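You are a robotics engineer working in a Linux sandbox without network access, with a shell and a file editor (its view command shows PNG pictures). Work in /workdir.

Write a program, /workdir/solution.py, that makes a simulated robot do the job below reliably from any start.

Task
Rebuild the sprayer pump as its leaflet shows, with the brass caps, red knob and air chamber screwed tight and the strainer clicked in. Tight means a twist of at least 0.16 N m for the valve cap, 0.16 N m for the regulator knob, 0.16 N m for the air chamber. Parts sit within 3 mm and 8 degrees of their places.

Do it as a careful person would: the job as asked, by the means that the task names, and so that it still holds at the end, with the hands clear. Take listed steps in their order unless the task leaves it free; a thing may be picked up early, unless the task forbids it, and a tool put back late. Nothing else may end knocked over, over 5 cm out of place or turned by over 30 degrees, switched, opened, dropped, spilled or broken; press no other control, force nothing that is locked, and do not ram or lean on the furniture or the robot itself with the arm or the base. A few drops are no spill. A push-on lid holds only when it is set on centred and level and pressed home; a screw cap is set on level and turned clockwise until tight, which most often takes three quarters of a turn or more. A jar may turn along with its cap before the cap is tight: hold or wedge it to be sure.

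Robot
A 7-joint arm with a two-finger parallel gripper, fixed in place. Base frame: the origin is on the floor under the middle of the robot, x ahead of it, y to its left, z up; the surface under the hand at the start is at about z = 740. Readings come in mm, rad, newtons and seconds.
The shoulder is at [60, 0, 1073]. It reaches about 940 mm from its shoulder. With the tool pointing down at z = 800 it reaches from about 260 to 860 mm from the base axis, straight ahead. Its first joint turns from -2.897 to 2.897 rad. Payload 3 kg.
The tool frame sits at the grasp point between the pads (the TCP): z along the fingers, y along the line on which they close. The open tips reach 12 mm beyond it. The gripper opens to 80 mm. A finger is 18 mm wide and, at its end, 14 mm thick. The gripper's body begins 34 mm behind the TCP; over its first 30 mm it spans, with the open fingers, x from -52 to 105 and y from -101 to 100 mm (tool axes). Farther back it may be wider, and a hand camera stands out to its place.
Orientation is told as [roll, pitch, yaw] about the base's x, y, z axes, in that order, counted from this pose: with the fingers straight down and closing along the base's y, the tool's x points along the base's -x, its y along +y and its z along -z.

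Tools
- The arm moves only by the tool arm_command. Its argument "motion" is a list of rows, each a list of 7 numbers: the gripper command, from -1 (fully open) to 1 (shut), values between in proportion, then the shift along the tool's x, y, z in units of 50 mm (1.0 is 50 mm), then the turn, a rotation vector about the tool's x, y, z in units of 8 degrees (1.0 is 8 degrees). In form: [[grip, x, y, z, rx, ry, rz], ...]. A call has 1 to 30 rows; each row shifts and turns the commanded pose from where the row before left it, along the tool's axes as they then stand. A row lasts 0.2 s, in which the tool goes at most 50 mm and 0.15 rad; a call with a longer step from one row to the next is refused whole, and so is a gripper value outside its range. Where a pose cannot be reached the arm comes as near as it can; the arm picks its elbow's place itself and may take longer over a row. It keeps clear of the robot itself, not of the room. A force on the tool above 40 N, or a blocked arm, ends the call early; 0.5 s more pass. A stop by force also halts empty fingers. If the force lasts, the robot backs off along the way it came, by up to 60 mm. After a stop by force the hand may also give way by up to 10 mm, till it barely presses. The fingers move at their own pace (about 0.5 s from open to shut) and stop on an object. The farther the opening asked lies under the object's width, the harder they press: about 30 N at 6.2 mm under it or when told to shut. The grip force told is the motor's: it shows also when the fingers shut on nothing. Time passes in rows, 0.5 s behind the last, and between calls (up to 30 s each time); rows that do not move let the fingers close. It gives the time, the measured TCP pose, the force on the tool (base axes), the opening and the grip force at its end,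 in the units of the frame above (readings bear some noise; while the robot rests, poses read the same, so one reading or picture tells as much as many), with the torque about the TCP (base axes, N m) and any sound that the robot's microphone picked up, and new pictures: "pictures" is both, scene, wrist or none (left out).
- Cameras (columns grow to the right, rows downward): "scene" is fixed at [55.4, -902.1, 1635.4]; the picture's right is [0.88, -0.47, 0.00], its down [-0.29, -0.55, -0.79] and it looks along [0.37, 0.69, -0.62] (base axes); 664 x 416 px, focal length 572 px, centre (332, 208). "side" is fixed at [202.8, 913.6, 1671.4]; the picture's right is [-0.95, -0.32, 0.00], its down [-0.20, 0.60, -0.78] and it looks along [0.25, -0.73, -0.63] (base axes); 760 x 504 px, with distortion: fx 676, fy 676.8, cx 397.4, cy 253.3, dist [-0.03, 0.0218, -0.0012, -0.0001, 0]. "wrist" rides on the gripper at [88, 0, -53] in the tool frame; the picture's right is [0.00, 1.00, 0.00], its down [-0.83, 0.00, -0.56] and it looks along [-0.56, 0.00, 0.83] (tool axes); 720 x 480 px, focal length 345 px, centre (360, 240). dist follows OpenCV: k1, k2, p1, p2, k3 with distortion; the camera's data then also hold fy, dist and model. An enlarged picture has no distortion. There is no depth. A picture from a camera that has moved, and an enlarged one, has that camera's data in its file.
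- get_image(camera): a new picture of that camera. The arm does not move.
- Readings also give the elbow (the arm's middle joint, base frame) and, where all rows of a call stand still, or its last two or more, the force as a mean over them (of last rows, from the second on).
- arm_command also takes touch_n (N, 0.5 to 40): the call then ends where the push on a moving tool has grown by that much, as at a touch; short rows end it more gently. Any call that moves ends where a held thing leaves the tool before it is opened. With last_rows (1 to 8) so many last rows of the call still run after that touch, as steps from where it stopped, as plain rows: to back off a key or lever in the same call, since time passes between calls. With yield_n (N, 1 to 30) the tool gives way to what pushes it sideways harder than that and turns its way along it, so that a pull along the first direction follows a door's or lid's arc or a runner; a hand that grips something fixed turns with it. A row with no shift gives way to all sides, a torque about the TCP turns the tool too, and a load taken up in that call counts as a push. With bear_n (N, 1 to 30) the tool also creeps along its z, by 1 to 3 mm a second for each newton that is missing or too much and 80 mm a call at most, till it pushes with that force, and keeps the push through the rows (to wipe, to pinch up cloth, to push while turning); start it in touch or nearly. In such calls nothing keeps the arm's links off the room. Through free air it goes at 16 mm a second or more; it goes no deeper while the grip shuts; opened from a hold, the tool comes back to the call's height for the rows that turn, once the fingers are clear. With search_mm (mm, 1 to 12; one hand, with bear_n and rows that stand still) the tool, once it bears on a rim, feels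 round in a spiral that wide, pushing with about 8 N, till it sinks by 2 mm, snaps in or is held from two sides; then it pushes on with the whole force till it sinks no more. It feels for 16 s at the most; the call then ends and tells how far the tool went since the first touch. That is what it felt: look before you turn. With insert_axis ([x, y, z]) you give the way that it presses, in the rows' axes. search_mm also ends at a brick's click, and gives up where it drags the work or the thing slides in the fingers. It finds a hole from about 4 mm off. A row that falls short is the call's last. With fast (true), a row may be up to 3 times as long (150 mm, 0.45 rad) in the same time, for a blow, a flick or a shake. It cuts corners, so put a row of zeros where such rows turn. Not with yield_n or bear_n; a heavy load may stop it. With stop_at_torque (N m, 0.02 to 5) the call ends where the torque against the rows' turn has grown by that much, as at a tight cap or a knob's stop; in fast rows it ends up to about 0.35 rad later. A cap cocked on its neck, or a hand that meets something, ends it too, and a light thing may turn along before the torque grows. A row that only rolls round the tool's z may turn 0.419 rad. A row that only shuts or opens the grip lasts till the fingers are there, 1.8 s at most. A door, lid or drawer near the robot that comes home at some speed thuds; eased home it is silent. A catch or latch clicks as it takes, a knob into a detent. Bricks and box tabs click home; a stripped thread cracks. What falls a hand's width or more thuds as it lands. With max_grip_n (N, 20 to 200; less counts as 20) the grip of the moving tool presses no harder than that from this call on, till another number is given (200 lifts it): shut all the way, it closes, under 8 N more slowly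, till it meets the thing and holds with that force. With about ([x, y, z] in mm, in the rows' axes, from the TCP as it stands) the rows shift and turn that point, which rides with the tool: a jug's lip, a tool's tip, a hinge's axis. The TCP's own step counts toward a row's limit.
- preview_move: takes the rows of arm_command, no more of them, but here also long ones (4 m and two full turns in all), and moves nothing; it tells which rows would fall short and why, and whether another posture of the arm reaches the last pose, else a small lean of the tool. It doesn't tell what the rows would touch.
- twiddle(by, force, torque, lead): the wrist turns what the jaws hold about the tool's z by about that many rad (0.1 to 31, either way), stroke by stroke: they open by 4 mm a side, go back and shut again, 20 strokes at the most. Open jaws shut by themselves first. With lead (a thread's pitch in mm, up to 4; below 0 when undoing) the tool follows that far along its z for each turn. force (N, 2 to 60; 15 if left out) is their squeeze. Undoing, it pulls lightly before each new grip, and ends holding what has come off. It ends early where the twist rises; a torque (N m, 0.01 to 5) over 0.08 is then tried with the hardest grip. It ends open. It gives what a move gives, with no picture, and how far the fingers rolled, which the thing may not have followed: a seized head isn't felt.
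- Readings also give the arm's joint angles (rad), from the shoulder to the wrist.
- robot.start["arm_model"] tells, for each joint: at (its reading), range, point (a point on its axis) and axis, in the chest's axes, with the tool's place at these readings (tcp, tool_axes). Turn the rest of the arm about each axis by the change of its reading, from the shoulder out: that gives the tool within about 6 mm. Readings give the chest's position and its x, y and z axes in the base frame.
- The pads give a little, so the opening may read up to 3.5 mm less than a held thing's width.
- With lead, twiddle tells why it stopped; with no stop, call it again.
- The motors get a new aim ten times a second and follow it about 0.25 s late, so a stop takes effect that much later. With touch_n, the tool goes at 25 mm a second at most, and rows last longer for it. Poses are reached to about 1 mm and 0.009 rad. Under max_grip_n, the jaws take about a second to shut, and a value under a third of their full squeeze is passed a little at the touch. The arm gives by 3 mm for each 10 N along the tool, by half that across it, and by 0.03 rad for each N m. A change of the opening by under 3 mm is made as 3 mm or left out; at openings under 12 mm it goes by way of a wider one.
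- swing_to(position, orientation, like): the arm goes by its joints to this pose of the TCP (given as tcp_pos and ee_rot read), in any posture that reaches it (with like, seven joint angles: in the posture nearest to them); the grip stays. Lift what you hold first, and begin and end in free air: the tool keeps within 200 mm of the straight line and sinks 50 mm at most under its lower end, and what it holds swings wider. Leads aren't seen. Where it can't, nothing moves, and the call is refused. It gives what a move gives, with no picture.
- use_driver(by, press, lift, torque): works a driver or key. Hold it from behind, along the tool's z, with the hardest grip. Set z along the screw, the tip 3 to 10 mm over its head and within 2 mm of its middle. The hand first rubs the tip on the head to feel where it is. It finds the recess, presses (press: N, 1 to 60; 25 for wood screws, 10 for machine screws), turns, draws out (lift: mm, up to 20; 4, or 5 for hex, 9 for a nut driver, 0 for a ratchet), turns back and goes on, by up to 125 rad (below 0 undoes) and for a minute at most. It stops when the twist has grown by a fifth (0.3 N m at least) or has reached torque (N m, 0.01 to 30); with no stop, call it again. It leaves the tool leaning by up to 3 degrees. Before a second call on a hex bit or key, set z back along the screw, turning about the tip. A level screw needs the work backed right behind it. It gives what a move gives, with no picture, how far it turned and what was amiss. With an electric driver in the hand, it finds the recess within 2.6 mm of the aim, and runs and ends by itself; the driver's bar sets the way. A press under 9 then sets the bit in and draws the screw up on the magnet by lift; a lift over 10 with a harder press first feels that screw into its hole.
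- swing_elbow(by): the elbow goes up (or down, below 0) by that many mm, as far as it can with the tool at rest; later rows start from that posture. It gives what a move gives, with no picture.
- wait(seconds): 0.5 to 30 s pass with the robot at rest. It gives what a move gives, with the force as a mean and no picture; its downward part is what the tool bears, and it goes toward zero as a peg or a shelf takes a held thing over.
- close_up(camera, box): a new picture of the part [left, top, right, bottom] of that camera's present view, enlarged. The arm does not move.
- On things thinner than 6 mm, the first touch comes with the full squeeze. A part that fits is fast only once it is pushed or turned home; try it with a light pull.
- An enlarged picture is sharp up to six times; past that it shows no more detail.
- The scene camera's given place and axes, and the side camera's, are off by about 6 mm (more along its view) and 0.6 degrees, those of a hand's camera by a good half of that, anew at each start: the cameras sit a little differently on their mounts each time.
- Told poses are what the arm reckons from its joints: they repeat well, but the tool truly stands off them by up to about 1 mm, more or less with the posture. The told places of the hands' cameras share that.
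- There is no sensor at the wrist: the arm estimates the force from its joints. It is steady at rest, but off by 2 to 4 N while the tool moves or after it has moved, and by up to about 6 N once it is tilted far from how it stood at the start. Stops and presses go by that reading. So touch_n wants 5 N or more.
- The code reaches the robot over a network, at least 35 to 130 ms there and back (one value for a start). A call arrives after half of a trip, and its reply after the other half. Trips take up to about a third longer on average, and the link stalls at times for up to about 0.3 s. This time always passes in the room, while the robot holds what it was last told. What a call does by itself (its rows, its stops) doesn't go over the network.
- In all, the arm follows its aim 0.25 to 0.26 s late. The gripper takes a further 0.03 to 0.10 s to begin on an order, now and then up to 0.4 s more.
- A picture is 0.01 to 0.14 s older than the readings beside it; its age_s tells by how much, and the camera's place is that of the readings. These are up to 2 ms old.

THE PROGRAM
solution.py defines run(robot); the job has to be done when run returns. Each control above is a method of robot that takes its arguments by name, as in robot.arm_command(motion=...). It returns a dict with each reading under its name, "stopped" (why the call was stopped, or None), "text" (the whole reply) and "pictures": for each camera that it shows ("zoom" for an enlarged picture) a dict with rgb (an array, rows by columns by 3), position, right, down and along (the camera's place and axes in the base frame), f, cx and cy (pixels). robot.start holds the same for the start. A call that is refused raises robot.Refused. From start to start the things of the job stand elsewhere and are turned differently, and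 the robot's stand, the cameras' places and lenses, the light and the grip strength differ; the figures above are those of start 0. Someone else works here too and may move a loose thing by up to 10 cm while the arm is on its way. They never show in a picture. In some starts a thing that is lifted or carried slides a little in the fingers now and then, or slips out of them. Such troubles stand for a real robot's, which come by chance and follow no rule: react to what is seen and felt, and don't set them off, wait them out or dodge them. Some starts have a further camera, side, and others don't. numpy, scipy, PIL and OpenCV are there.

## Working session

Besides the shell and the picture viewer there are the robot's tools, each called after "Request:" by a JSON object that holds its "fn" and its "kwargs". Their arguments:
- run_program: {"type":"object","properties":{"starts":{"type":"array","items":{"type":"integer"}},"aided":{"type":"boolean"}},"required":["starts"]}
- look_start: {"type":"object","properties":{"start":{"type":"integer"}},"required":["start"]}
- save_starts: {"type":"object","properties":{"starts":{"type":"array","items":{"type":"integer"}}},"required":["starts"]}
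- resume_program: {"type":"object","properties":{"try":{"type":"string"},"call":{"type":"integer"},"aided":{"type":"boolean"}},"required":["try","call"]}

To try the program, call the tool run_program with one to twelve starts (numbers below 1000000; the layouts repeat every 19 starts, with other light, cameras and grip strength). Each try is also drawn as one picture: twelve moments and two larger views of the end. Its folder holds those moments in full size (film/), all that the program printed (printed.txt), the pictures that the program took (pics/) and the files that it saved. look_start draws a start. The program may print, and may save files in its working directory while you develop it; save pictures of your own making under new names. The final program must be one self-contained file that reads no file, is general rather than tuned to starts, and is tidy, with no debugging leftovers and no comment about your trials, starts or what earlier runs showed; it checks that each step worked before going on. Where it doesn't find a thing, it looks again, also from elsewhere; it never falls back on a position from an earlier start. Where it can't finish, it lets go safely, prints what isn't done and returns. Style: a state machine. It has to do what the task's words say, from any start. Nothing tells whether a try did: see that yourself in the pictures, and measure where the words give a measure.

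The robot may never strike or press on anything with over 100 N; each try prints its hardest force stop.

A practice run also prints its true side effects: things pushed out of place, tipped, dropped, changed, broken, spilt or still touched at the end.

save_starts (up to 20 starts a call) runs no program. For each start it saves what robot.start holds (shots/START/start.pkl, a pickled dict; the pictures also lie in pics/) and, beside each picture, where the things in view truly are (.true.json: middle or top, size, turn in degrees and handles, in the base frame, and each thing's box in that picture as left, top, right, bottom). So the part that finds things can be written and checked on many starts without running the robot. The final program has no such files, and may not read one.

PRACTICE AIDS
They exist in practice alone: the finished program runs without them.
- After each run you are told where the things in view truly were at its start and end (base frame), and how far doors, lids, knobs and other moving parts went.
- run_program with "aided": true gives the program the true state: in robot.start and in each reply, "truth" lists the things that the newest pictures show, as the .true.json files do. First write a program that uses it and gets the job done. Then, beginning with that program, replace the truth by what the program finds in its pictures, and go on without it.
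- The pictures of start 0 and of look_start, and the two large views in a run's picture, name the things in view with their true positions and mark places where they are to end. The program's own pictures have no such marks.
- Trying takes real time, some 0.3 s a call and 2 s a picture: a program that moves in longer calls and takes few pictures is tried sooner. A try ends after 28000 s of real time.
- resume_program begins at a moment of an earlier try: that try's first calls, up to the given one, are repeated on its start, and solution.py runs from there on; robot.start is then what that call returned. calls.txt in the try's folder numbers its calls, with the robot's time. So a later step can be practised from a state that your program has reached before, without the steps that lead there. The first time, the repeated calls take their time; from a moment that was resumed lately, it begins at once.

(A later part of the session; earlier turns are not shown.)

View /workdir/dev/m1.png

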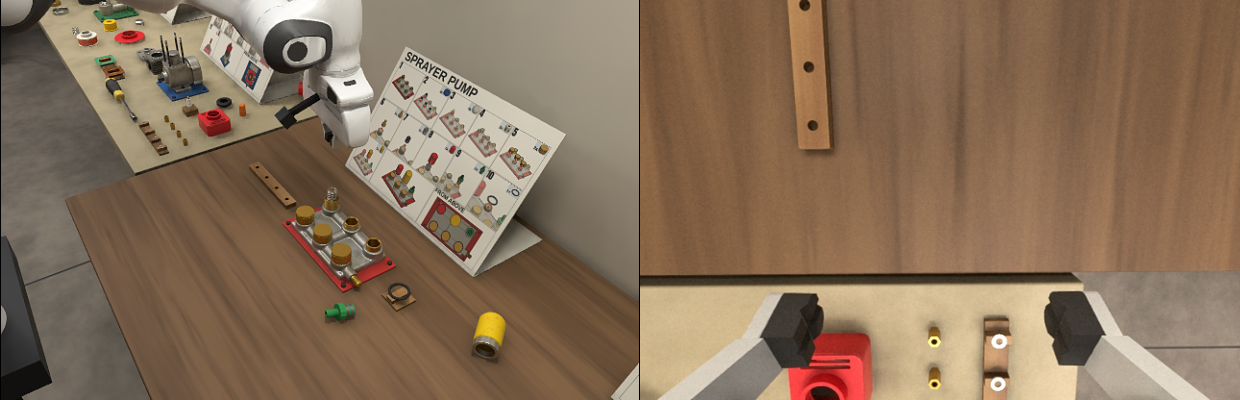

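```bash
cd /workdir && wc -l src/*.py && cat build.sh
```

```text
    96 src/10_core.py
   242 src/20_arm.py
    82 src/30_view.py
   142 src/35_parts.py
   122 src/40_pump.py
   329 src/45_station.py
   145 src/50_bench.py
    53 src/55_stray.py
   355 src/60_plan.py
   680 src/70_job.py
  2246 total
#!/bin/bash
# with snippets: dev build; without: the clean program (notes stripped)
cd /workdir; cat src/*.py > dev/lib.py
if [ $# -gt 0 ]; then cat dev/lib.py "$@" > solution.py; else python - <<'PY'
import re
s=open('dev/lib.py').read()
s=s.replace('\n    def note(self, *what):\n        pass\n','')
s=re.sub(r'(?m)^ +self\.note\(.*\)\n','',s)
open('solution.py','w').write(s)
PY
fi
```

```bash
cd /workdir && cat src/70_job.py
```

```text
# ------------------------------------------------------------------------------------- the job

VALVES = ("valve 1", "valve 2", "valve 3")
STEPS = ([(kind, port) for kind in (SEAT, BALL) for port in (*VALVES, "regulator")]
         + [(kind, port) for kind in (CAGE, CAP) for port in VALVES]
         + [(PLUNGER, "regulator"), (SPRING, "regulator"), (KNOB, "regulator"), (STRAINER, "inlet"),
            (RING, "chamber"), (CHAMBER, "chamber")])
# The height of each kind's foot over the table once it is fitted.
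HOME = {SEAT: 22.2, BALL: 28.3, CAGE: 31.2, CAP: 35.0, PLUNGER: 43.8, SPRING: 54.3, KNOB: 42.0, STRAINER: 26.1,
        RING: 35.3, CHAMBER: 39.0}
# The height of the foot at which the hand stops, for the kinds that are then turned or pressed home.
SET_ON = {CAP: 40.0, KNOB: 48.0, CHAMBER: 44.3, STRAINER: 27.3}
SCREWED = (CAP, KNOB, CHAMBER)
DROPPED = (SEAT, BALL, CAGE, RING)      # these are let go with the fingertips on the port's rim
# What a sunken part shows once it is home: circles that have or lack a colour.
# Each is (colour, least likeness, height, radius, whether it has the colour).
MARKS = {SEAT: (("blue", 0.0, 9.0, 8.5, True), ("blue", 0.3, 9.0, 13.5, False), ("blue", 0.7, 4.5, 2.0, False)),
         BALL: (("blue", 0.0, 2.9, 6.7, False),),
         RING: (("black", -0.95, 3.0, 17.5, True), ("black", 0.0, 11.7, 13.0, False))}
SEATED = 2.0            # a held part that stays higher than this over its place has met something
LEAD = 2.0              # the pitch of the threads
STROKE = (-1.5, 1.0)    # the last joint's angles between which the hand turns a part, well clear of its ends
STROKES = 14            # far more than any of the threads takes
TWIST = 0.3             # N m; what the threads are tightened to
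LEAST_TWIST = 0.2       # N m; what they must then be felt to bear
BOUNCE = 220.0          # a part that is lost nearer than this to the pump's middle may have come to lie on it
PATIENCE = 16           # setbacks in one step before the job is given up
# Camera places (pump's frame), yaws and pitches.
PORT_VIEWS = (((-70.0, 0.0, 200.0), 0.0, 0.0), ((20.0, -75.0, 240.0), 1.5, 0.5), ((-10.0, 0.0, 290.0), 0.0, 0.3),
              ((20.0, 75.0, 240.0), -1.5, 0.5))
TABLE_VIEWS = ([((-5.0, y, 330.0), 0.0, 0.0) for y in (300.0, 20.0, -270.0)]
               + [((-200.0, y, 380.0), 0.0, 0.38) for y in (-270.0, 20.0, 300.0)])
FURTHER_VIEWS = ([((x, y, 260.0), 1.57, 0.45) for x, y in (
    (-120.0, 330.0), (60.0, 330.0), (60.0, 130.0), (-120.0, 130.0),
    (-120.0, -90.0), (60.0, -90.0), (60.0, -330.0), (-120.0, -330.0))]
    + [((-290.0, y, 300.0), 0.0, 0.58) for y in (-400.0, -130.0, 150.0)])


class State(Enum):
    FIND_PUMP = auto()      # locates the pump and calibrates the hand camera on its ports
    SURVEY = auto()         # looks the table over for the loose parts
    CHOOSE = auto()         # picks out the part to take next
    EXAMINE = auto()        # measures it from close by
    PICK = auto()           # takes it
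    PUT_DOWN = auto()       # stands it up, or puts it where it is easier to get at
    INSERT = auto()         # brings it to its port
    SCREW = auto()          # turns it tight
    PRESS = auto()          # pushes it till it clicks
    CHECK = auto()          # makes sure that it is home
    NUDGE = auto()          # helps a seat or the ring down if it has stuck on the way
    TAKE_OFF = auto()       # takes any other part off again if it is not home
    SEARCH = auto()         # looks for a part that has fallen on the pump
    RESCUE = auto()         # takes it from there
    RECOVER = auto()        # gets the hand clear after a setback
    LEAVE = auto()          # lets go and goes up
    END = auto()


class Job:
    """The state machine: each state is a method that gives the next state."""

    def __init__(self, robot):
        self.robot, self.arm, self.kinematics = robot, Arm(robot), Kinematics(robot.start)
        self.mount, self.cast = np.zeros(6), View(robot.start["pictures"]["wrist"]).colour_cast()
        self.bench = self.planner = None
        self.calibrated = self.surveyed = False
        self.first_looks = []               # poses round the pump, with what they showed before any part was touched
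        self.todo, self.setbacks = list(STEPS), 0
        self.part = self.grasp = None       # the part in question and how it is taken
        self.out_of_turn = False            # whether it is only moved, before its own step is due
        self.doubted = None                 # where it stood when it last seemed to have been moved
        self.held = None                    # the same part in the tool's frame, while it is in the hand
        self.at_port = False                # whether it may have been left at its port
        self.fast = False                   # whether it has been felt to be tight, or heard to click
        self.lost_at = None                 # where to look first for a part that has gone
        self.tried = []                     # the yaws at which the hand has tried to rescue it

    def run(self):
        state = State.FIND_PUMP
        while state is not State.END:
            try:
                state = getattr(self, state.name.lower())()
            except (Trouble, self.robot.Refused, ValueError, IndexError, cv2.error) as trouble:
                print(f"{state.name.lower()}: {trouble}")
                self.arm.take_stock()
                self.setbacks += 1
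                state = State.END if state is State.LEAVE else State.RECOVER
            if self.setbacks > PATIENCE and state not in (State.LEAVE, State.END):
                state = State.LEAVE
        for kind, port in self.todo:
            print(f"not done: the {kind.name} at the {port} port")

    # ---- looking and moving

    def picture(self):
        return View(self.robot.get_image(camera="wrist")["pictures"]["wrist"], self.mount, self.cast)

    def zoom(self, points, margin=0.0):
        """An enlarged picture of some points and what lies within a margin round them."""
        eye = self.arm.pos + self.arm.axes @ (CAMERA_AT + CAMERA_AXES @ self.mount[:3])
        seen = (points - eye) @ self.arm.axes @ CAMERA_AXES
        wide = self.robot.start["pictures"]["wrist"]
        pixels = (wide["cx"], wide["cy"]) + wide["f"] * seen[:, :2] / seen[:, 2:]
        pad, size = wide["f"] * margin / seen[:, 2].mean(), np.array(np.shape(wide["rgb"])[1::-1])
        low = np.clip(pixels.min(axis=0) - pad, 0, size - 40)
        high = np.clip(pixels.max(axis=0) + pad, low + 40, size)
        reply = self.robot.close_up(camera="wrist", box=[int(v) for v in (*low, *high)])
        return View(reply["pictures"]["zoom"], self.mount, self.cast)

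    def sight_of(self, part, margin):
        return self.bench.sight(self.zoom(part.points(), margin), self.arm.opening)

    def travel(self, goal, opening=None, rest=2):
        """Goes to a pose over everything in the way."""
        arm = self.arm
        widest = max(arm.opening, opening or 0.0)
        poses = self.planner.route(arm.aim, goal, widest, self.held)
        if poses is None:
            self.withdraw()
            poses = self.planner.route(arm.aim, goal, widest, self.held)
        if poses is None:
            raise Trouble("there is no free way")
        step = 45.0 if self.held is None else 30.0
        if poses[0][2] > arm.aim[2] + 1.0:
            arm.follow(poses[0], step=20.0)
        arm.width = arm.width if opening is None else opening
        if poses[-1][2] > goal[2] + 1.0:
            arm.follow(*poses, step=step, rest=1)
            arm.follow(goal, step=15.0, rest=rest)
        else:
            arm.follow(*poses, goal, step=step, rest=rest)

    def withdraw(self):
        """Goes up and swings the arm into an easy posture."""
        arm = self.arm
        arm.rise(max(TABLE_Z + 210.0 - arm.aim[2], 1.0), step=20.0)
        arm.aim = make_pose(level(bearing(arm.pos)) * 500.0 + UP * (TABLE_Z + 260.0), bearing(arm.pos))
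        arm.anchor(self.kinematics.solve(arm.aim))

    def look_at(self, spot, height, yaw=None):
        """Takes the camera over a spot, and there lets the arm regain its usual posture.

        After a setback it stands off to one side or another, since a glare may have spoilt the last look.
        """
        arm = self.arm
        yaw = bearing(spot) + np.clip(arm.aim[3] - bearing(spot), -1.6, 3.2) if yaw is None else yaw
        off = level(2.4 * self.setbacks / 0.5) * 25.0 * (self.setbacks > 1.0)
        self.travel(self.planner.look_pose(spot, yaw, 60.0, height, off), 60.0)
        posture = self.kinematics.solve(arm.aim)
        if posture is not None and abs(posture - arm.joints).max() > 0.35:
            arm.anchor(posture)

    def hover(self, eye, yaw, pitch):
        """Takes the camera to a place high over the table, drawn in as far as the reach demands."""
        pump = self.bench.pump
        pose = camera_pose(pump.place(eye), pump.heading + yaw, pitch)
        for _ in range(20):
            if self.kinematics.reaches_past(pose, 15.0):
                break
            pose[:3] -= 10.0 * level(bearing(pose))
        self.travel(pose, 80.0)

    def carried(self):
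        """The held part, in the base frame."""
        return in_room(self.held, self.arm.pos, self.arm.axes)

    def release(self, width):
        """Lets the held part go and rises clear of it."""
        arm, top = self.arm, self.carried().points()[:, 2].max()
        arm.open(width)
        self.held = None
        arm.rise(max(top + TIP + 8.0 - arm.pos[2], 8.0))

    def fitted_part(self, step=None):
        """The part of a step, by default of the present one, where it is to end."""
        kind, port = step or self.todo[0]
        return Part.resting(kind, self.bench.pump.rim(port), UP, self.bench.pump.origin[2] + HOME[kind])

    def over_port(self, height, yaw, opening):
        """Brings the empty fingertips to a height over the rim of the present step's port."""
        rim = self.bench.pump.rim(self.todo[0][1])
        self.travel(make_pose(rim + UP * (height + TIP), yaw_at(rim, yaw)), opening)
        return rim

    # ---- finding things

    def find_pump(self):
        arm = self.arm
        arm.rise(max(TABLE_Z + 200.0 - arm.aim[2], 1.0), step=30.0)
        arm.anchor()
        views = [View(self.robot.start["pictures"][camera]) for camera in ("wrist", "scene")]
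        if self.setbacks:
            side = (0.0, 0.5, -0.5)[self.setbacks % 3]
            arm.follow(make_pose(at_height(level(side) * 520.0, 1120.0), side), rest=2)
            views = [self.picture(), View(self.robot.get_image(camera="scene")["pictures"]["scene"])]
        _, pump = max(map(spot_pump, views), key=lambda found: found[0])
        if pump is None:
            raise Trouble("the pump is not in sight")
        self.bench = Bench(pump)
        self.planner, views, self.first_looks = Planner(self.kinematics, self.bench), [], []
        for eye, yaw, pitch in PORT_VIEWS:
            self.hover(eye, yaw, pitch)
            views.append(self.zoom(pump.place(corners((-65.0, -105.0, 20.0), (65.0, 105.0, 55.0)))))
            self.first_looks.append((arm.aim.copy(), self.picture()))
        pump, mount, agree = calibrate(views, pump)
        if agree < 0.7:
            raise Trouble("the pump's ports are not where they seemed")
        for _, view in self.first_looks:
            view.remount(mount)
        self.bench.pump, self.mount, self.calibrated, self.setbacks = pump, mount, True, 0
        return State.SURVEY

    def survey(self):
        """Looks where a part was lost, then over the table, then from other sides, till no part is missing."""
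        bench, places = self.bench, TABLE_VIEWS + FURTHER_VIEWS
        if not self.surveyed:
            views = []
            for place in TABLE_VIEWS:
                self.hover(*place)
                views.append(self.picture())
            bench.leaflet = Leaflet.find([Sight(view, 80.0) for view in views[:3]], bench.pump)
            for view in views:
                bench.update(bench.sight(view, 80.0))
            self.surveyed, places = True, FURTHER_VIEWS
        if self.lost_at is not None:
            spot, self.lost_at = at_height(self.lost_at, bench.pump.origin[2]), None
            self.look_at(spot, 280.0)
            bench.update(bench.sight(self.picture(), 60.0))
            if self.part.kind in bench.missing() and apart(spot, bench.pump.origin) < BOUNCE:
                return State.SEARCH
        for place in places:
            if not bench.missing():
                break
            self.hover(*place)
            bench.update(bench.sight(self.picture(), 80.0))
        return State.CHOOSE

    def choose(self):
        """Takes on the easiest part of the kind that is due, or else one that has to be moved first."""
        if not self.todo:
            return State.LEAVE
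        planner, (kind, _) = self.planner, self.todo[0]
        stock = self.bench.stock(kind)
        if not stock and self.bench.surplus() and self.setbacks < 6.0:      # it may have been taken for another kind
            self.grasp, self.part, self.out_of_turn = None, replace(self.bench.surplus()[0], kind=kind), False
            return State.EXAMINE
        if not stock:
            self.bench.refuted, self.at_port = [], True     # it may have fallen into its place
            self.setbacks += 1
            raise Trouble(f"no {kind.name} is in sight")

        def options(parts, shift_only):
            self.out_of_turn = shift_only
            return [(grasp, part) for part in parts if (grasp := planner.grasp(part, shift_only=shift_only))]

        found = (options(self.walled_in_later(), True) or options(stock, False)
                 or options([blocker for part in stock for blocker in planner.blockers(part)], True))
        if found:
            self.grasp, self.part = max(found, key=lambda o: (o[0].purpose is Purpose.FIT, o[0].merit + o[1].trust))
        else:
            print(f"no {kind.name} seems within reach")
            self.grasp, self.part, self.out_of_turn, planner.thorough = None, stock[0], False, True
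            self.setbacks += 1
            if self.setbacks > 2.0 and kind in self.bench.upset:
                return self.lose(self.part.centre)
        return State.EXAMINE

    def walled_in_later(self):
        """The parts of the last steps that the arm could not get at over the tall knob and strainer."""
        if self.setbacks > 3 or (KNOB, "regulator") not in self.todo[1:]:
            return []
        fitted = [self.fitted_part(step) for step in STEPS[:-1]]
        later = Planner(self.kinematics, replace(self.bench, loose=[], fitted=fitted))
        return [part for kind in (STRAINER, CHAMBER) for part in self.bench.stock(kind) if later.grasp(part) is None]

    def examine(self):
        """Looks at the chosen part and its neighbours from close by, and plans the grasp anew."""
        bench, guess, yaw = self.bench, self.part, self.grasp and self.grasp.pose[3]
        self.look_at(guess.centre, 180.0, yaw)
< truncated lines 281-370 >
...come_to_rest(self.carried(), self.grasp.purpose)
        self.release(self.grasp.opening + 2.0)
        self.setbacks += 0.5
        if not self.part.match:     # it has not been seen how it sat in the fingers
            self.lost_at = part.centre
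            return State.SURVEY
        self.bench.swap([], [part])
        return State.CHOOSE

    def insert(self):
        arm, bench, (kind, port) = self.arm, self.bench, self.todo[0]
        rim, reach = bench.pump.rim(port), self.held.at(0.0)[2]
        tops = [part.at(part.kind.height)[2] for part in bench.fitted if apart(part.centre, rim) < 10.0]
        entry = max([rim[2], *tops])
        foot, opening = bench.pump.origin[2] + SET_ON.get(kind, HOME[kind]), self.grasp.span + 6.0
        if kind in DROPPED:
            foot = max(foot, rim[2] + TIP - reach)
            opening = 16.0 if kind is RING else max(opening, 2.0 * NECK_RADIUS + 5.0)
        pose = self.planner.stance(self.held, at_height(rim, foot), opening, arm.aim[3])
        self.travel(raised(pose, entry - foot + 13.0), rest=1)
        self.note("over")
        if kind in (SEAT, RING):
            pose[:3] -= self.shift_in_hand()
        arm.heard, self.at_port = "", True
        if not arm.lower(pose[2] + entry - foot + 2.0, 9.0, 4.0):
            arm.follow(make_pose(at_height(pose, arm.aim[2]), pose[3]), rest=1)
            arm.settle(raised(pose, entry - foot + 1.5)[:3], 0.25)
        high = arm.land(pose[2] - 2.0) - pose[2]
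        self.note(f"in high {high:.1f}")
        if high > SEATED and kind is not RING:
            arm.feel_for_hole(8.0, 5.0)
            high = arm.land(pose[2] - 2.0) - pose[2]
            self.note(f"felt high {high:.1f} off {(arm.pos - pose[:3])[:2].round(1)}")
            if high > SEATED:
                raise Trouble(f"the {kind.name} does not go in")
        if kind is STRAINER:
            return State.PRESS
        arm.ease_off()
        if kind in SCREWED:
            return State.SCREW
        self.release(opening)
        return State.CHECK

    def shift_in_hand(self):
        """By how much the ring has shifted in the fingers. A seat that has shifted would jam, so it is taken anew."""
        part = self.carried()
        seen, agree = fit_outline(part, [self.sight_of(part, 8.0)], np.eye(3)[:2], spread=2.5)
        shift = seen.centre - part.centre
        self.note(f"shift {(shift @ self.arm.axes)[:2].round(1)} {agree:.2f}")
        if part.kind is RING:
            return shift * (agree > 0.35)
        if (agree < 0.6 or np.linalg.norm(shift) > 1.8) and self.setbacks < 3:
            raise Trouble("the seat has slid in the fingers")
        return np.zeros(3)

    def screw(self):
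        arm, part = self.arm, self.carried()
        self.held, arm.span, tight, stops = None, None, False, 0
        for _ in range(STROKES):
            if arm.twiddle(by=float(max(STROKE[1] - arm.joints[6], 0.3)), force=20.0, torque=TWIST, lead=LEAD):
                tight, stops = arm.feel_twist(LEAST_TWIST), stops + 1
                self.note(f"tight {tight}")
            arm.open(self.grasp.span + 9.0)
            if tight or stops > 2:
                break
            arm.roll_to(STROKE[0])
        arm.rise(part.at(part.kind.height)[2] + TIP + 10.0 - arm.pos[2])
        arm.aim[4] = 0.0
        arm.anchor()
        self.fast = tight
        return State.CHECK

    def press(self):
        arm, start = self.arm, self.arm.aim.copy()
        while "snap" not in arm.heard and arm.force[2] < 31.0 and arm.aim[2] > start[2] - 20.0:
            arm.push(1.5, rest=2)
        self.note(f"pressed {arm.heard}")
        arm.ease_off()
        self.fast = "snap" in arm.heard
        if not self.fast:
            raise Trouble("the strainer has not clicked")
        self.release(self.grasp.span + 6.0)
        return State.CHECK

    def check(self):
        part = self.fitted_part()
        high = self.look_into_port(part) if part.kind in MARKS else self.feel_for_top(part)
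        if abs(high) < 2.3 and (self.fast or part.kind not in (*SCREWED, STRAINER)):
            self.bench.fitted.append(part)
            self.todo.pop(0)
            self.setbacks, self.at_port, self.fast, self.planner.thorough, self.tried = 0, False, False, False, []
            return State.CHOOSE
        self.setbacks += 1
        self.part = replace(part, centre=part.centre + UP * max(high, 0.0))
        print(f"the {part.kind.name} is not {'home' if high > -2.3 else 'at its port'}")
        if high <= -2.3 or part.kind is RING or self.setbacks % 5.0 >= 4.0:
            return self.lose(part.centre)
        return State.NUDGE if part.kind in MARKS else State.TAKE_OFF

    def look_into_port(self, part):
        """By how much a sunken part seems too high: 0 if it is home, far below that if it is not there."""
        rim = self.bench.pump.rim(self.todo[0][1])
        slant = 0.47 if part.kind is RING else 10.0 / (rim[2] - self.bench.pump.origin[2] - BORE_FLOOR)
        for turn in (0.0, 1.2):
            yaw = yaw_at(rim, self.arm.aim[3] - np.copysign(turn, self.arm.aim[3] - bearing(rim)))
            self.travel(camera_pose(rim + 185.0 * (UP - slant * level(yaw)), yaw), 60.0)
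            view = self.zoom(part.points(), 22.0)
            shares = mark_shares(part, rim, view)
            self.note(f"check {np.round(shares, 2)} {port_share(part, rim, view):.2f}", view)
            if min(shares) > 0.7:
                return 0.0
        return rim[2] - part.bottom if part.kind is not BALL and port_share(part, rim, view) > 0.08 else -np.inf

    def feel_for_top(self, part):
        """By how much the top of a part that stands out of its port is too high."""
        arm, top = self.arm, part.at(part.kind.height)
        rim = self.bench.pump.rim(self.todo[0][1])
        if apart(arm.pos, top) > 10.0 or abs(arm.aim[4]) > 0.1:
            self.over_port(top[2] - rim[2] + 25.0, bearing(top), arm.opening)
        arm.width = 0.0
        arm.follow(make_pose(at_height(top, arm.aim[2]), arm.aim[3]), rest=3)
        high = arm.land(top[2] + TIP - 5.0, 6.0) - TIP - top[2]
        self.note(f"touch {high:.1f}")
        arm.rise(15.0)
        arm.anchor()
        return high

    def nudge(self):
        """Centres the ring between the fingers, from two sides, or presses a seat in with them shut."""
        arm, heading = self.arm, self.bench.pump.heading
        if self.part.kind is RING:
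            for yaw in (heading - np.pi / 4, heading + np.pi / 4):
                rim = self.over_port(12.0, yaw, 54.0)
                arm.land(rim[2] + TIP - 7.0)
                arm.open(2.0 * RING.radius - 1.0)
                arm.open(50.0)
                arm.rise(20.0)
        else:
            rim = self.over_port(16.0, heading + 0.8 * (self.setbacks % 3.0 - 1.0), 0.0)
            arm.land(rim[2] + TIP - 1.0, 14.0)
            self.note("poked")
            arm.rise(rim[2] + TIP + 15.0 - arm.aim[2], step=5.0)
            arm.anchor()
        return State.CHECK

    def take_off(self):
        """Takes a part that is not home off its port again."""
        arm, part = self.arm, self.part
        self.grasp = self.planner.at_port(part)
        if self.grasp is None:
            return self.lose(part.centre)
        self.come_over()
        self.straddle()
        if part.kind in SCREWED:
            for _ in range(2):
                if arm.twiddle(by=-31.0, force=30.0, lead=-LEAD):
                    break
            part.centre[2] += arm.pos[2] - self.grasp.pose[2]
        self.lift()
        self.at_port = False
        arm.rise(25.0)
        arm.aim[4] = 0.0
        arm.anchor()
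        return State.PUT_DOWN

    # ---- setbacks and the end

    def lose(self, spot):
        """Notes where the part was last known to be; gives the state in which to look for it."""
        self.lost_at, self.at_port = spot, False
        self.bench.upset.add(self.part.kind)
        return State.SEARCH if self.setbacks > 3.0 and apart(spot, self.bench.pump.origin) < BOUNCE else State.SURVEY

    def search(self):
        bench, kind, views, self.lost_at = self.bench, self.part.kind, [], None
        for pose, _ in self.first_looks:
            self.travel(pose, 80.0)
            views.append(self.picture())
        cloud = find_stray(kind, [view for _, view in self.first_looks], views, bench)
        self.note("search", (views, cloud))
        if cloud is None and self.part in bench.loose and self.part.match > 0.6:
            cloud = self.part.points(48)
        if cloud is None:
            return State.SURVEY
        self.part = Part.resting(kind, cloud.mean(axis=0), UP, cloud[:, 2].min())
        if kind is RING and apart(self.part.centre, self.fitted_part().centre) < 9.0:
            return State.NUDGE
        bench.swap([part for part in bench.loose
                    if part not in bench.others(kind) and apart(part.centre, self.part.centre) < kind.radius + 6.0])
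        self.planner.thorough = True
        self.grasp = self.planner.fishing(kind, cloud, self.tried)
        self.note("plan")
        return State.SURVEY if self.grasp is None else State.RESCUE

    def rescue(self):
        arm, grasp = self.arm, self.grasp
        self.tried.append(grasp.pose[3])
        self.travel(raised(grasp.pose, 45.0), grasp.opening)
        arm.land(grasp.pose[2] - 5.0, 7.0)
        arm.ease_off()
        self.held = in_hand(self.part, arm.pos, arm.axes)
        self.note(f"landed {arm.pos[2] - grasp.pose[2]:.1f} depth {TIP - self.held.centre[2]:.1f}")
        if self.held.centre[2] < TIP + 1.7 and arm.seize():        # shutting on its very edge would wedge the fingers
            self.note("seized")
            return State.PUT_DOWN
        print(f"the fingers hold no {self.part.kind.name}")
        self.held = None
        self.setbacks += 1
        arm.open(grasp.opening)
        arm.rise(45.0)
        arm.anchor()
        return State.SEARCH if len(self.tried) % 3 else State.SURVEY

    def recover(self):
        arm = self.arm
        if not self.calibrated:
            return State.FIND_PUMP
        if self.held is not None and arm.holding():
            arm.rise(25.0)
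            arm.anchor()
            self.at_port = False
            if self.grasp.purpose is Purpose.FIT or self.setbacks > 3:
                self.grasp.purpose = Purpose.SHIFT
            return State.PUT_DOWN
        spot, lost, self.held = arm.pos, self.held is not None, None
        if lost and self.part.kind is self.todo[0][0] and apart(spot, self.fitted_part().centre) < 45.0:
            self.at_port = True
        arm.open(max(arm.opening + 6.0, 36.0 if self.at_port else 25.0))
        arm.rise(max(self.bench.pump.origin[2] + 130.0 - arm.pos[2], 10.0), step=15.0)
        arm.anchor(self.kinematics.solve(arm.aim))
        if self.at_port:
            return State.CHECK
        upset = self.part is not None and self.part.kind in self.bench.upset
        return self.lose(spot) if lost or upset else State.SURVEY

    def leave(self):
        arm = self.arm
        if arm.holding():
            arm.lower(TABLE_Z + TIP, 6.0, 3.0)
        arm.open(arm.opening + 12.0)
        arm.rise(max(TABLE_Z + 200.0 - arm.pos[2], 10.0), step=20.0)
        return State.END

    def note(self, *what):
        pass


def has_moved(part, sight):
    """Whether a sight shows that a part is no longer where it was measured."""
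    if sight.shown_share(part) < 0.4:
        return False
    seen, agree = fit_resting(part, [sight])
    shifted = apart(seen.centre, part.centre) > 2.5 or seen.axis @ part.axis < 0.99
    return sight.colour_share(part) < 0.45 or (agree > 0.5 and shifted)


def lightness(view):
    return np.log(cv2.GaussianBlur(view.rgb, (0, 0), 1.0).sum(axis=2) + 24.0)


def shows_foot(part, view):
    """Whether the end of a cage, cap or knob that is taken for its top is really its open foot."""
    radii, light = (2.0, 7.0) if part.kind is CAGE else np.arange(12.0, 16.3, 0.25), lightness(view)
    rings = np.array([sample(light, view.project(part.rings([(part.kind.height, radius)], 36))) for radius in radii])
    if part.kind is CAGE:       # its top has a dark spot in the middle
        return np.median(rings[1] - rings[0]) < 0.6
    return np.mean(np.max(rings[4:] - rings[:-4], axis=0) > 0.06) > 0.36    # the foot shows the edge of its thread


def by_pattern(part, sight, cages_left):
    """Measures a lying cage or spring anew. Their outlines are alike, and as long as wide; their patterns are not."""
    if part.kind not in (CAGE, SPRING) or not part.lying:
        return part
    light, spots = lightness(sight.view), sight.view.on_plane(sight.view.grid(), part.bottom + 18.0)[..., :2]
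    inside = np.linalg.norm(spots - part.centre[:2], axis=-1) < 9.0
    _, labels = cv2.connectedComponents((light < np.percentile(light[inside], 75.0) - 0.8).astype(np.uint8))
    for label in np.flatnonzero(np.bincount(labels[inside])[1:] > 20) + 1:
        spreads, axes = np.linalg.eigh(np.cov(spots[labels == label].T))
        width, length = np.sqrt(12.0 * spreads)
        if cages_left and 2.0 < width < 4.2 and 9.8 < length < 12.0:    # a dark window along a cage's axis
            cage, agree = fit_resting(Part.resting(CAGE, part.centre, (*axes[:, 1], 0.0), part.bottom), [sight])
            return replace(cage, match=max(part.match, agree))
    slopes = sum(np.gradient(light, axis=i)[inside, None] * unit(np.gradient(spots, axis=i)[inside]) for i in (0, 1))
    spreads, axes = np.linalg.eigh(np.cov(slopes.T))
    if part.kind is CAGE or spreads[1] < 4.0 * spreads[0]:
        return part
    steel = (sight.like["steel"] > 0.9) & (np.linalg.norm(spots - part.centre[:2], axis=-1) < 17.0)
    middle = np.median(sight.view.on_plane(sight.view.grid()[steel], part.centre[2]), axis=0)
    return replace(part, centre=middle, axis=np.append(axes[:, 1], 0.0), match=max(part.match, 0.7))  # across its coils


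def mark_shares(part, rim, view):
    """For each mark of a part that is home, how much of it a view shows, of what the port's neck leaves to be seen."""
    like, shares = likeness(view), []
    for colour, least, height, radius, wanted in MARKS[part.kind]:
        pixels = view.project(part.rings([(height, radius)], 48))
        crossing = np.linalg.norm(view.on_plane(pixels, rim[2]) - rim, axis=1)
        seen = crossing > min(NECK_RADIUS + 0.5, radius - 1.0) if part.kind is RING else crossing < BORE_RADIUS - 2.5
        shares.append(float(np.mean((sample(like[colour], pixels[seen]) > least) == wanted)))
    return shares


def port_share(part, rim, view):
    """The share of a port's mouth, or for the ring of its surroundings, that has a part's colour."""
    radii = np.arange(12.0, 22.0) if part.kind is RING else np.arange(1.0, 11.0)
    pixels = view.project(rim + np.vstack([circle(32) * radius for radius in radii]))
    return float(np.mean(sample(likeness(view)[part.kind.pieces[0][0]], pixels) > 0.5))


def run(robot):
    Job(robot).run()
```

```bash
cd /workdir && sed -n 276,375p src/70_job.py; cat src/55_stray.py
```

```text
    def examine(self):
        """Looks at the chosen part and its neighbours from close by, and plans the grasp anew."""
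        bench, guess, yaw = self.bench, self.part, self.grasp and self.grasp.pose[3]
        self.look_at(guess.centre, 180.0, yaw)
        bench.update(bench.sight(self.picture(), self.arm.opening))
        sight = self.sight_of(guess, 22.0)
        found = [by_pattern(part, sight, bench.left(CAGE)) for part in find_parts(sight, bench) if overlap(part, guess)]
        found = [part for part in found if part.match > 0.4]
        bench.swap([part for part in bench.loose if overlap(part, guess)])
        if not found:
            print(f"the {guess.kind.name} is not where it was")
            bench.refuted += [guess] if guess.match and guess.trust < CLOSE_TRUST else []
            self.setbacks += 0.5
            return self.lose(guess.centre) if guess.kind in bench.missing() else State.SURVEY
        part = found[0]
        if part.kind in LIES_FROM and not part.lying:
            part.axis = -UP if shows_foot(replace(part, axis=UP), sight.view) else UP
        self.part = replace(part, trust=part.match * 1.5)
        self.note("exam", sight)
        bench.swap([], [self.part])
        if part.kind is not guess.kind:
            self.setbacks += 0.5
            return State.SURVEY
        if part.lying and part.kind in LIES_FROM:
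            self.tell_ends(guess.axis)
        self.grasp = self.planner.grasp(self.part, yaw, self.out_of_turn)
        return State.PICK if self.grasp else State.CHOOSE

    def tell_ends(self, likely):
        """Finds out which end of a lying cage, cap or knob is its top, by a slanting look at one of them."""
        part = self.part
        part.axis = np.copysign(1.0, part.axis @ likely) * part.axis
        for end in (part.axis, -part.axis):
            pose = camera_pose(part.centre + 185.0 * UP + 125.0 * end, yaw_at(part.centre, np.arctan2(*-end[1::-1])))
            if self.planner.can_look_from(pose, 60.0):
                self.travel(pose, 60.0)
                part.axis = -end if shows_foot(replace(part, axis=end), self.zoom(part.points(), 14.0)) else end
                self.note(f"ends {part.axis.round(1)}")
                return

    # ---- handling a part

    def pick(self):
        part = self.part
        self.come_over()
        sight = self.sight_of(part, 12.0)
        self.bench.hide_foreground(sight, part)
        self.note("pre", sight)
        if has_moved(part, sight) and (self.doubted is None or apart(self.doubted, part.centre) > 1.5):
            print(f"the {part.kind.name} seems to have been moved")
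            self.doubted = part.centre
            self.setbacks += 0.5
            return State.EXAMINE
        self.straddle()
        self.lift()
        return State.INSERT if self.grasp.purpose is Purpose.FIT else State.PUT_DOWN

    def come_over(self):
        """Brings the open fingers just over the part."""
        grasp = self.grasp
        clear = self.bench.terrain(4.0).shortfall(placed(hand_points(grasp.opening), grasp.pose))
        above = max(clear, self.part.points()[:, 2].max() - grasp.pose[2] + TIP + 6.0)
        self.travel(raised(grasp.pose, above), grasp.opening)

    def straddle(self):
        """Lowers them round it. For the flat ring they go on till they touch what it lies on."""
        arm = self.arm
        if arm.lower(self.grasp.pose[2] + 2.0, 9.0, 5.0):
            raise Trouble("the fingers have met something")
        arm.rise(-2.0, rest=1)
        arm.settle(self.grasp.pose[:3], 0.4)
        if self.part.kind is RING:
            floor = self.part.bottom + lowest_tip(arm.aim[4])
            if arm.land(floor - 1.5, 6.0) > floor + 2.2:
                raise Trouble("the fingers stand on the ring or on something beside it")
            arm.ease_off()

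    def lift(self):
        arm, part = self.arm, self.part
        if not arm.close(self.grasp.span):
            raise Trouble(f"the fingers hold no {part.kind.name}")
        self.held = in_hand(part, arm.pos, arm.axes)
        if abs(self.held.centre[1]) < RING_WALL / 2:
            self.held.centre[1] = 0.0           # the fingers have centred it
        self.bench.swap([part])
        arm.rise(12.0, step=6.0)

    def put_down(self):
        arm = self.arm
        pose = self.planner.put_down(self.held, self.grasp.purpose, arm.aim)
        self.travel(raised(pose, 10.0))
        self.note("down")
        arm.lower(pose[2] - 0.5, 6.0, 1.5)
        part = self.planner.come_to_rest(self.carried(), self.grasp.purpose)
        self.release(self.grasp.opening + 2.0)
        self.setbacks += 0.5
        if not self.part.match:     # it has not been seen how it sat in the fingers
            self.lost_at = part.centre
            return State.SURVEY


# ------------------------------------------------------------- parts that have fallen on the pump

GRAIN = 1.5             # the spacing of the points that stand for such a part


def fresh_pixels(kind, before, sight):
    """Where a sight shows a kind's colours and differs from an earlier view from the same place."""
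    view, near = sight.view, np.ones((3, 3), np.uint8)
    source = before.project(view.on_plane(view.grid(), TABLE_Z + 20.0)).astype(np.float32)
    old, new = (np.log(cv2.GaussianBlur(rgb, (0, 0), 0.7) + 24.0)
                for rgb in (cv2.remap(before.rgb, source, None, cv2.INTER_LINEAR), view.rgb))
    old += np.median(new - old, axis=(0, 1))
    change = np.maximum(new - cv2.dilate(old, near), cv2.erode(old, near) - new).max(axis=2)
    like = np.max([sight.like["gleam" if colour == "brass" else colour] for colour, _ in kind.pieces], axis=0)
    least, gaps = (0.25, 3) if kind is RING else (0.15, 11)
    fresh = ((change > least) & (like > -0.3) & ~sight.hidden).astype(np.uint8)
    return cv2.morphologyEx(fresh, cv2.MORPH_CLOSE, cv2.getStructuringElement(cv2.MORPH_ELLIPSE, (gaps, gaps)))


def find_stray(kind, befores, views, bench):
    """Points that fill a part which has come to lie on or by a fixture, however it leans; None if there is none.

    They are the thickest cluster of points that look new from all sides. Seen from above, it stands a little too high.
    """
    sights = [Sight(view, 80.0) for view in views]
    for sight, part in product(sights, bench.fitted + bench.others(kind)):
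        sight.hidden |= sight.covered(part.points(), 2.0)
    masks = [fresh_pixels(kind, before, sight) for before, sight in zip(befores, sights)]
    points = np.vstack([view.on_plane(np.argwhere(mask)[:, ::-1], z) for view, mask in zip(views, masks)
                        for z in TABLE_Z + GRAIN * np.arange(1, 48)])
    points = points[Terrain(bench.pump, FIXTURES, 35.0, floor=-100.0).depths(points) > -70.0]
    points = np.unique(np.round(points / GRAIN), axis=0) * GRAIN
    size, solid = np.hypot(kind.height, 2.0 * kind.radius), replace(bench, loose=[]).terrain(0.0)
    points = points[(solid.depths(points) < 2.0) & (solid.depths(points) > -0.9 * size)]
    votes = np.zeros(len(points))
    for sight, mask in zip(sights, masks):
        pixels = sight.view.project(points)
        seen = sight.decides(pixels, "steel") & ~solid.hides(points, sight.view.eye)
        votes += np.where(sample(mask, pixels) * sight.view.shows(pixels), 1.0, -1.0 * seen)
    fewest = 0.3 * np.pi * kind.radius ** 2 * kind.height / GRAIN ** 3
    for least in (3.0, 2.0):
        cloud = points[votes >= least]
        if len(cloud) > fewest:
            tree, radius = cKDTree(cloud[:, :2]), 0.6 * size
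            spots = np.vstack([cloud + step for step in circle(8) * kind.radius])[:, :2]
            spots = np.unique(np.round(spots / 3.0), axis=0) * 3.0
            spot = spots[tree.query_ball_point(spots, radius, return_length=True).argmax()]
            cloud = cloud[tree.query_ball_point(spot, radius)]
            if len(cloud) > fewest:
                return cloud - UP * 3.0
    return None
```

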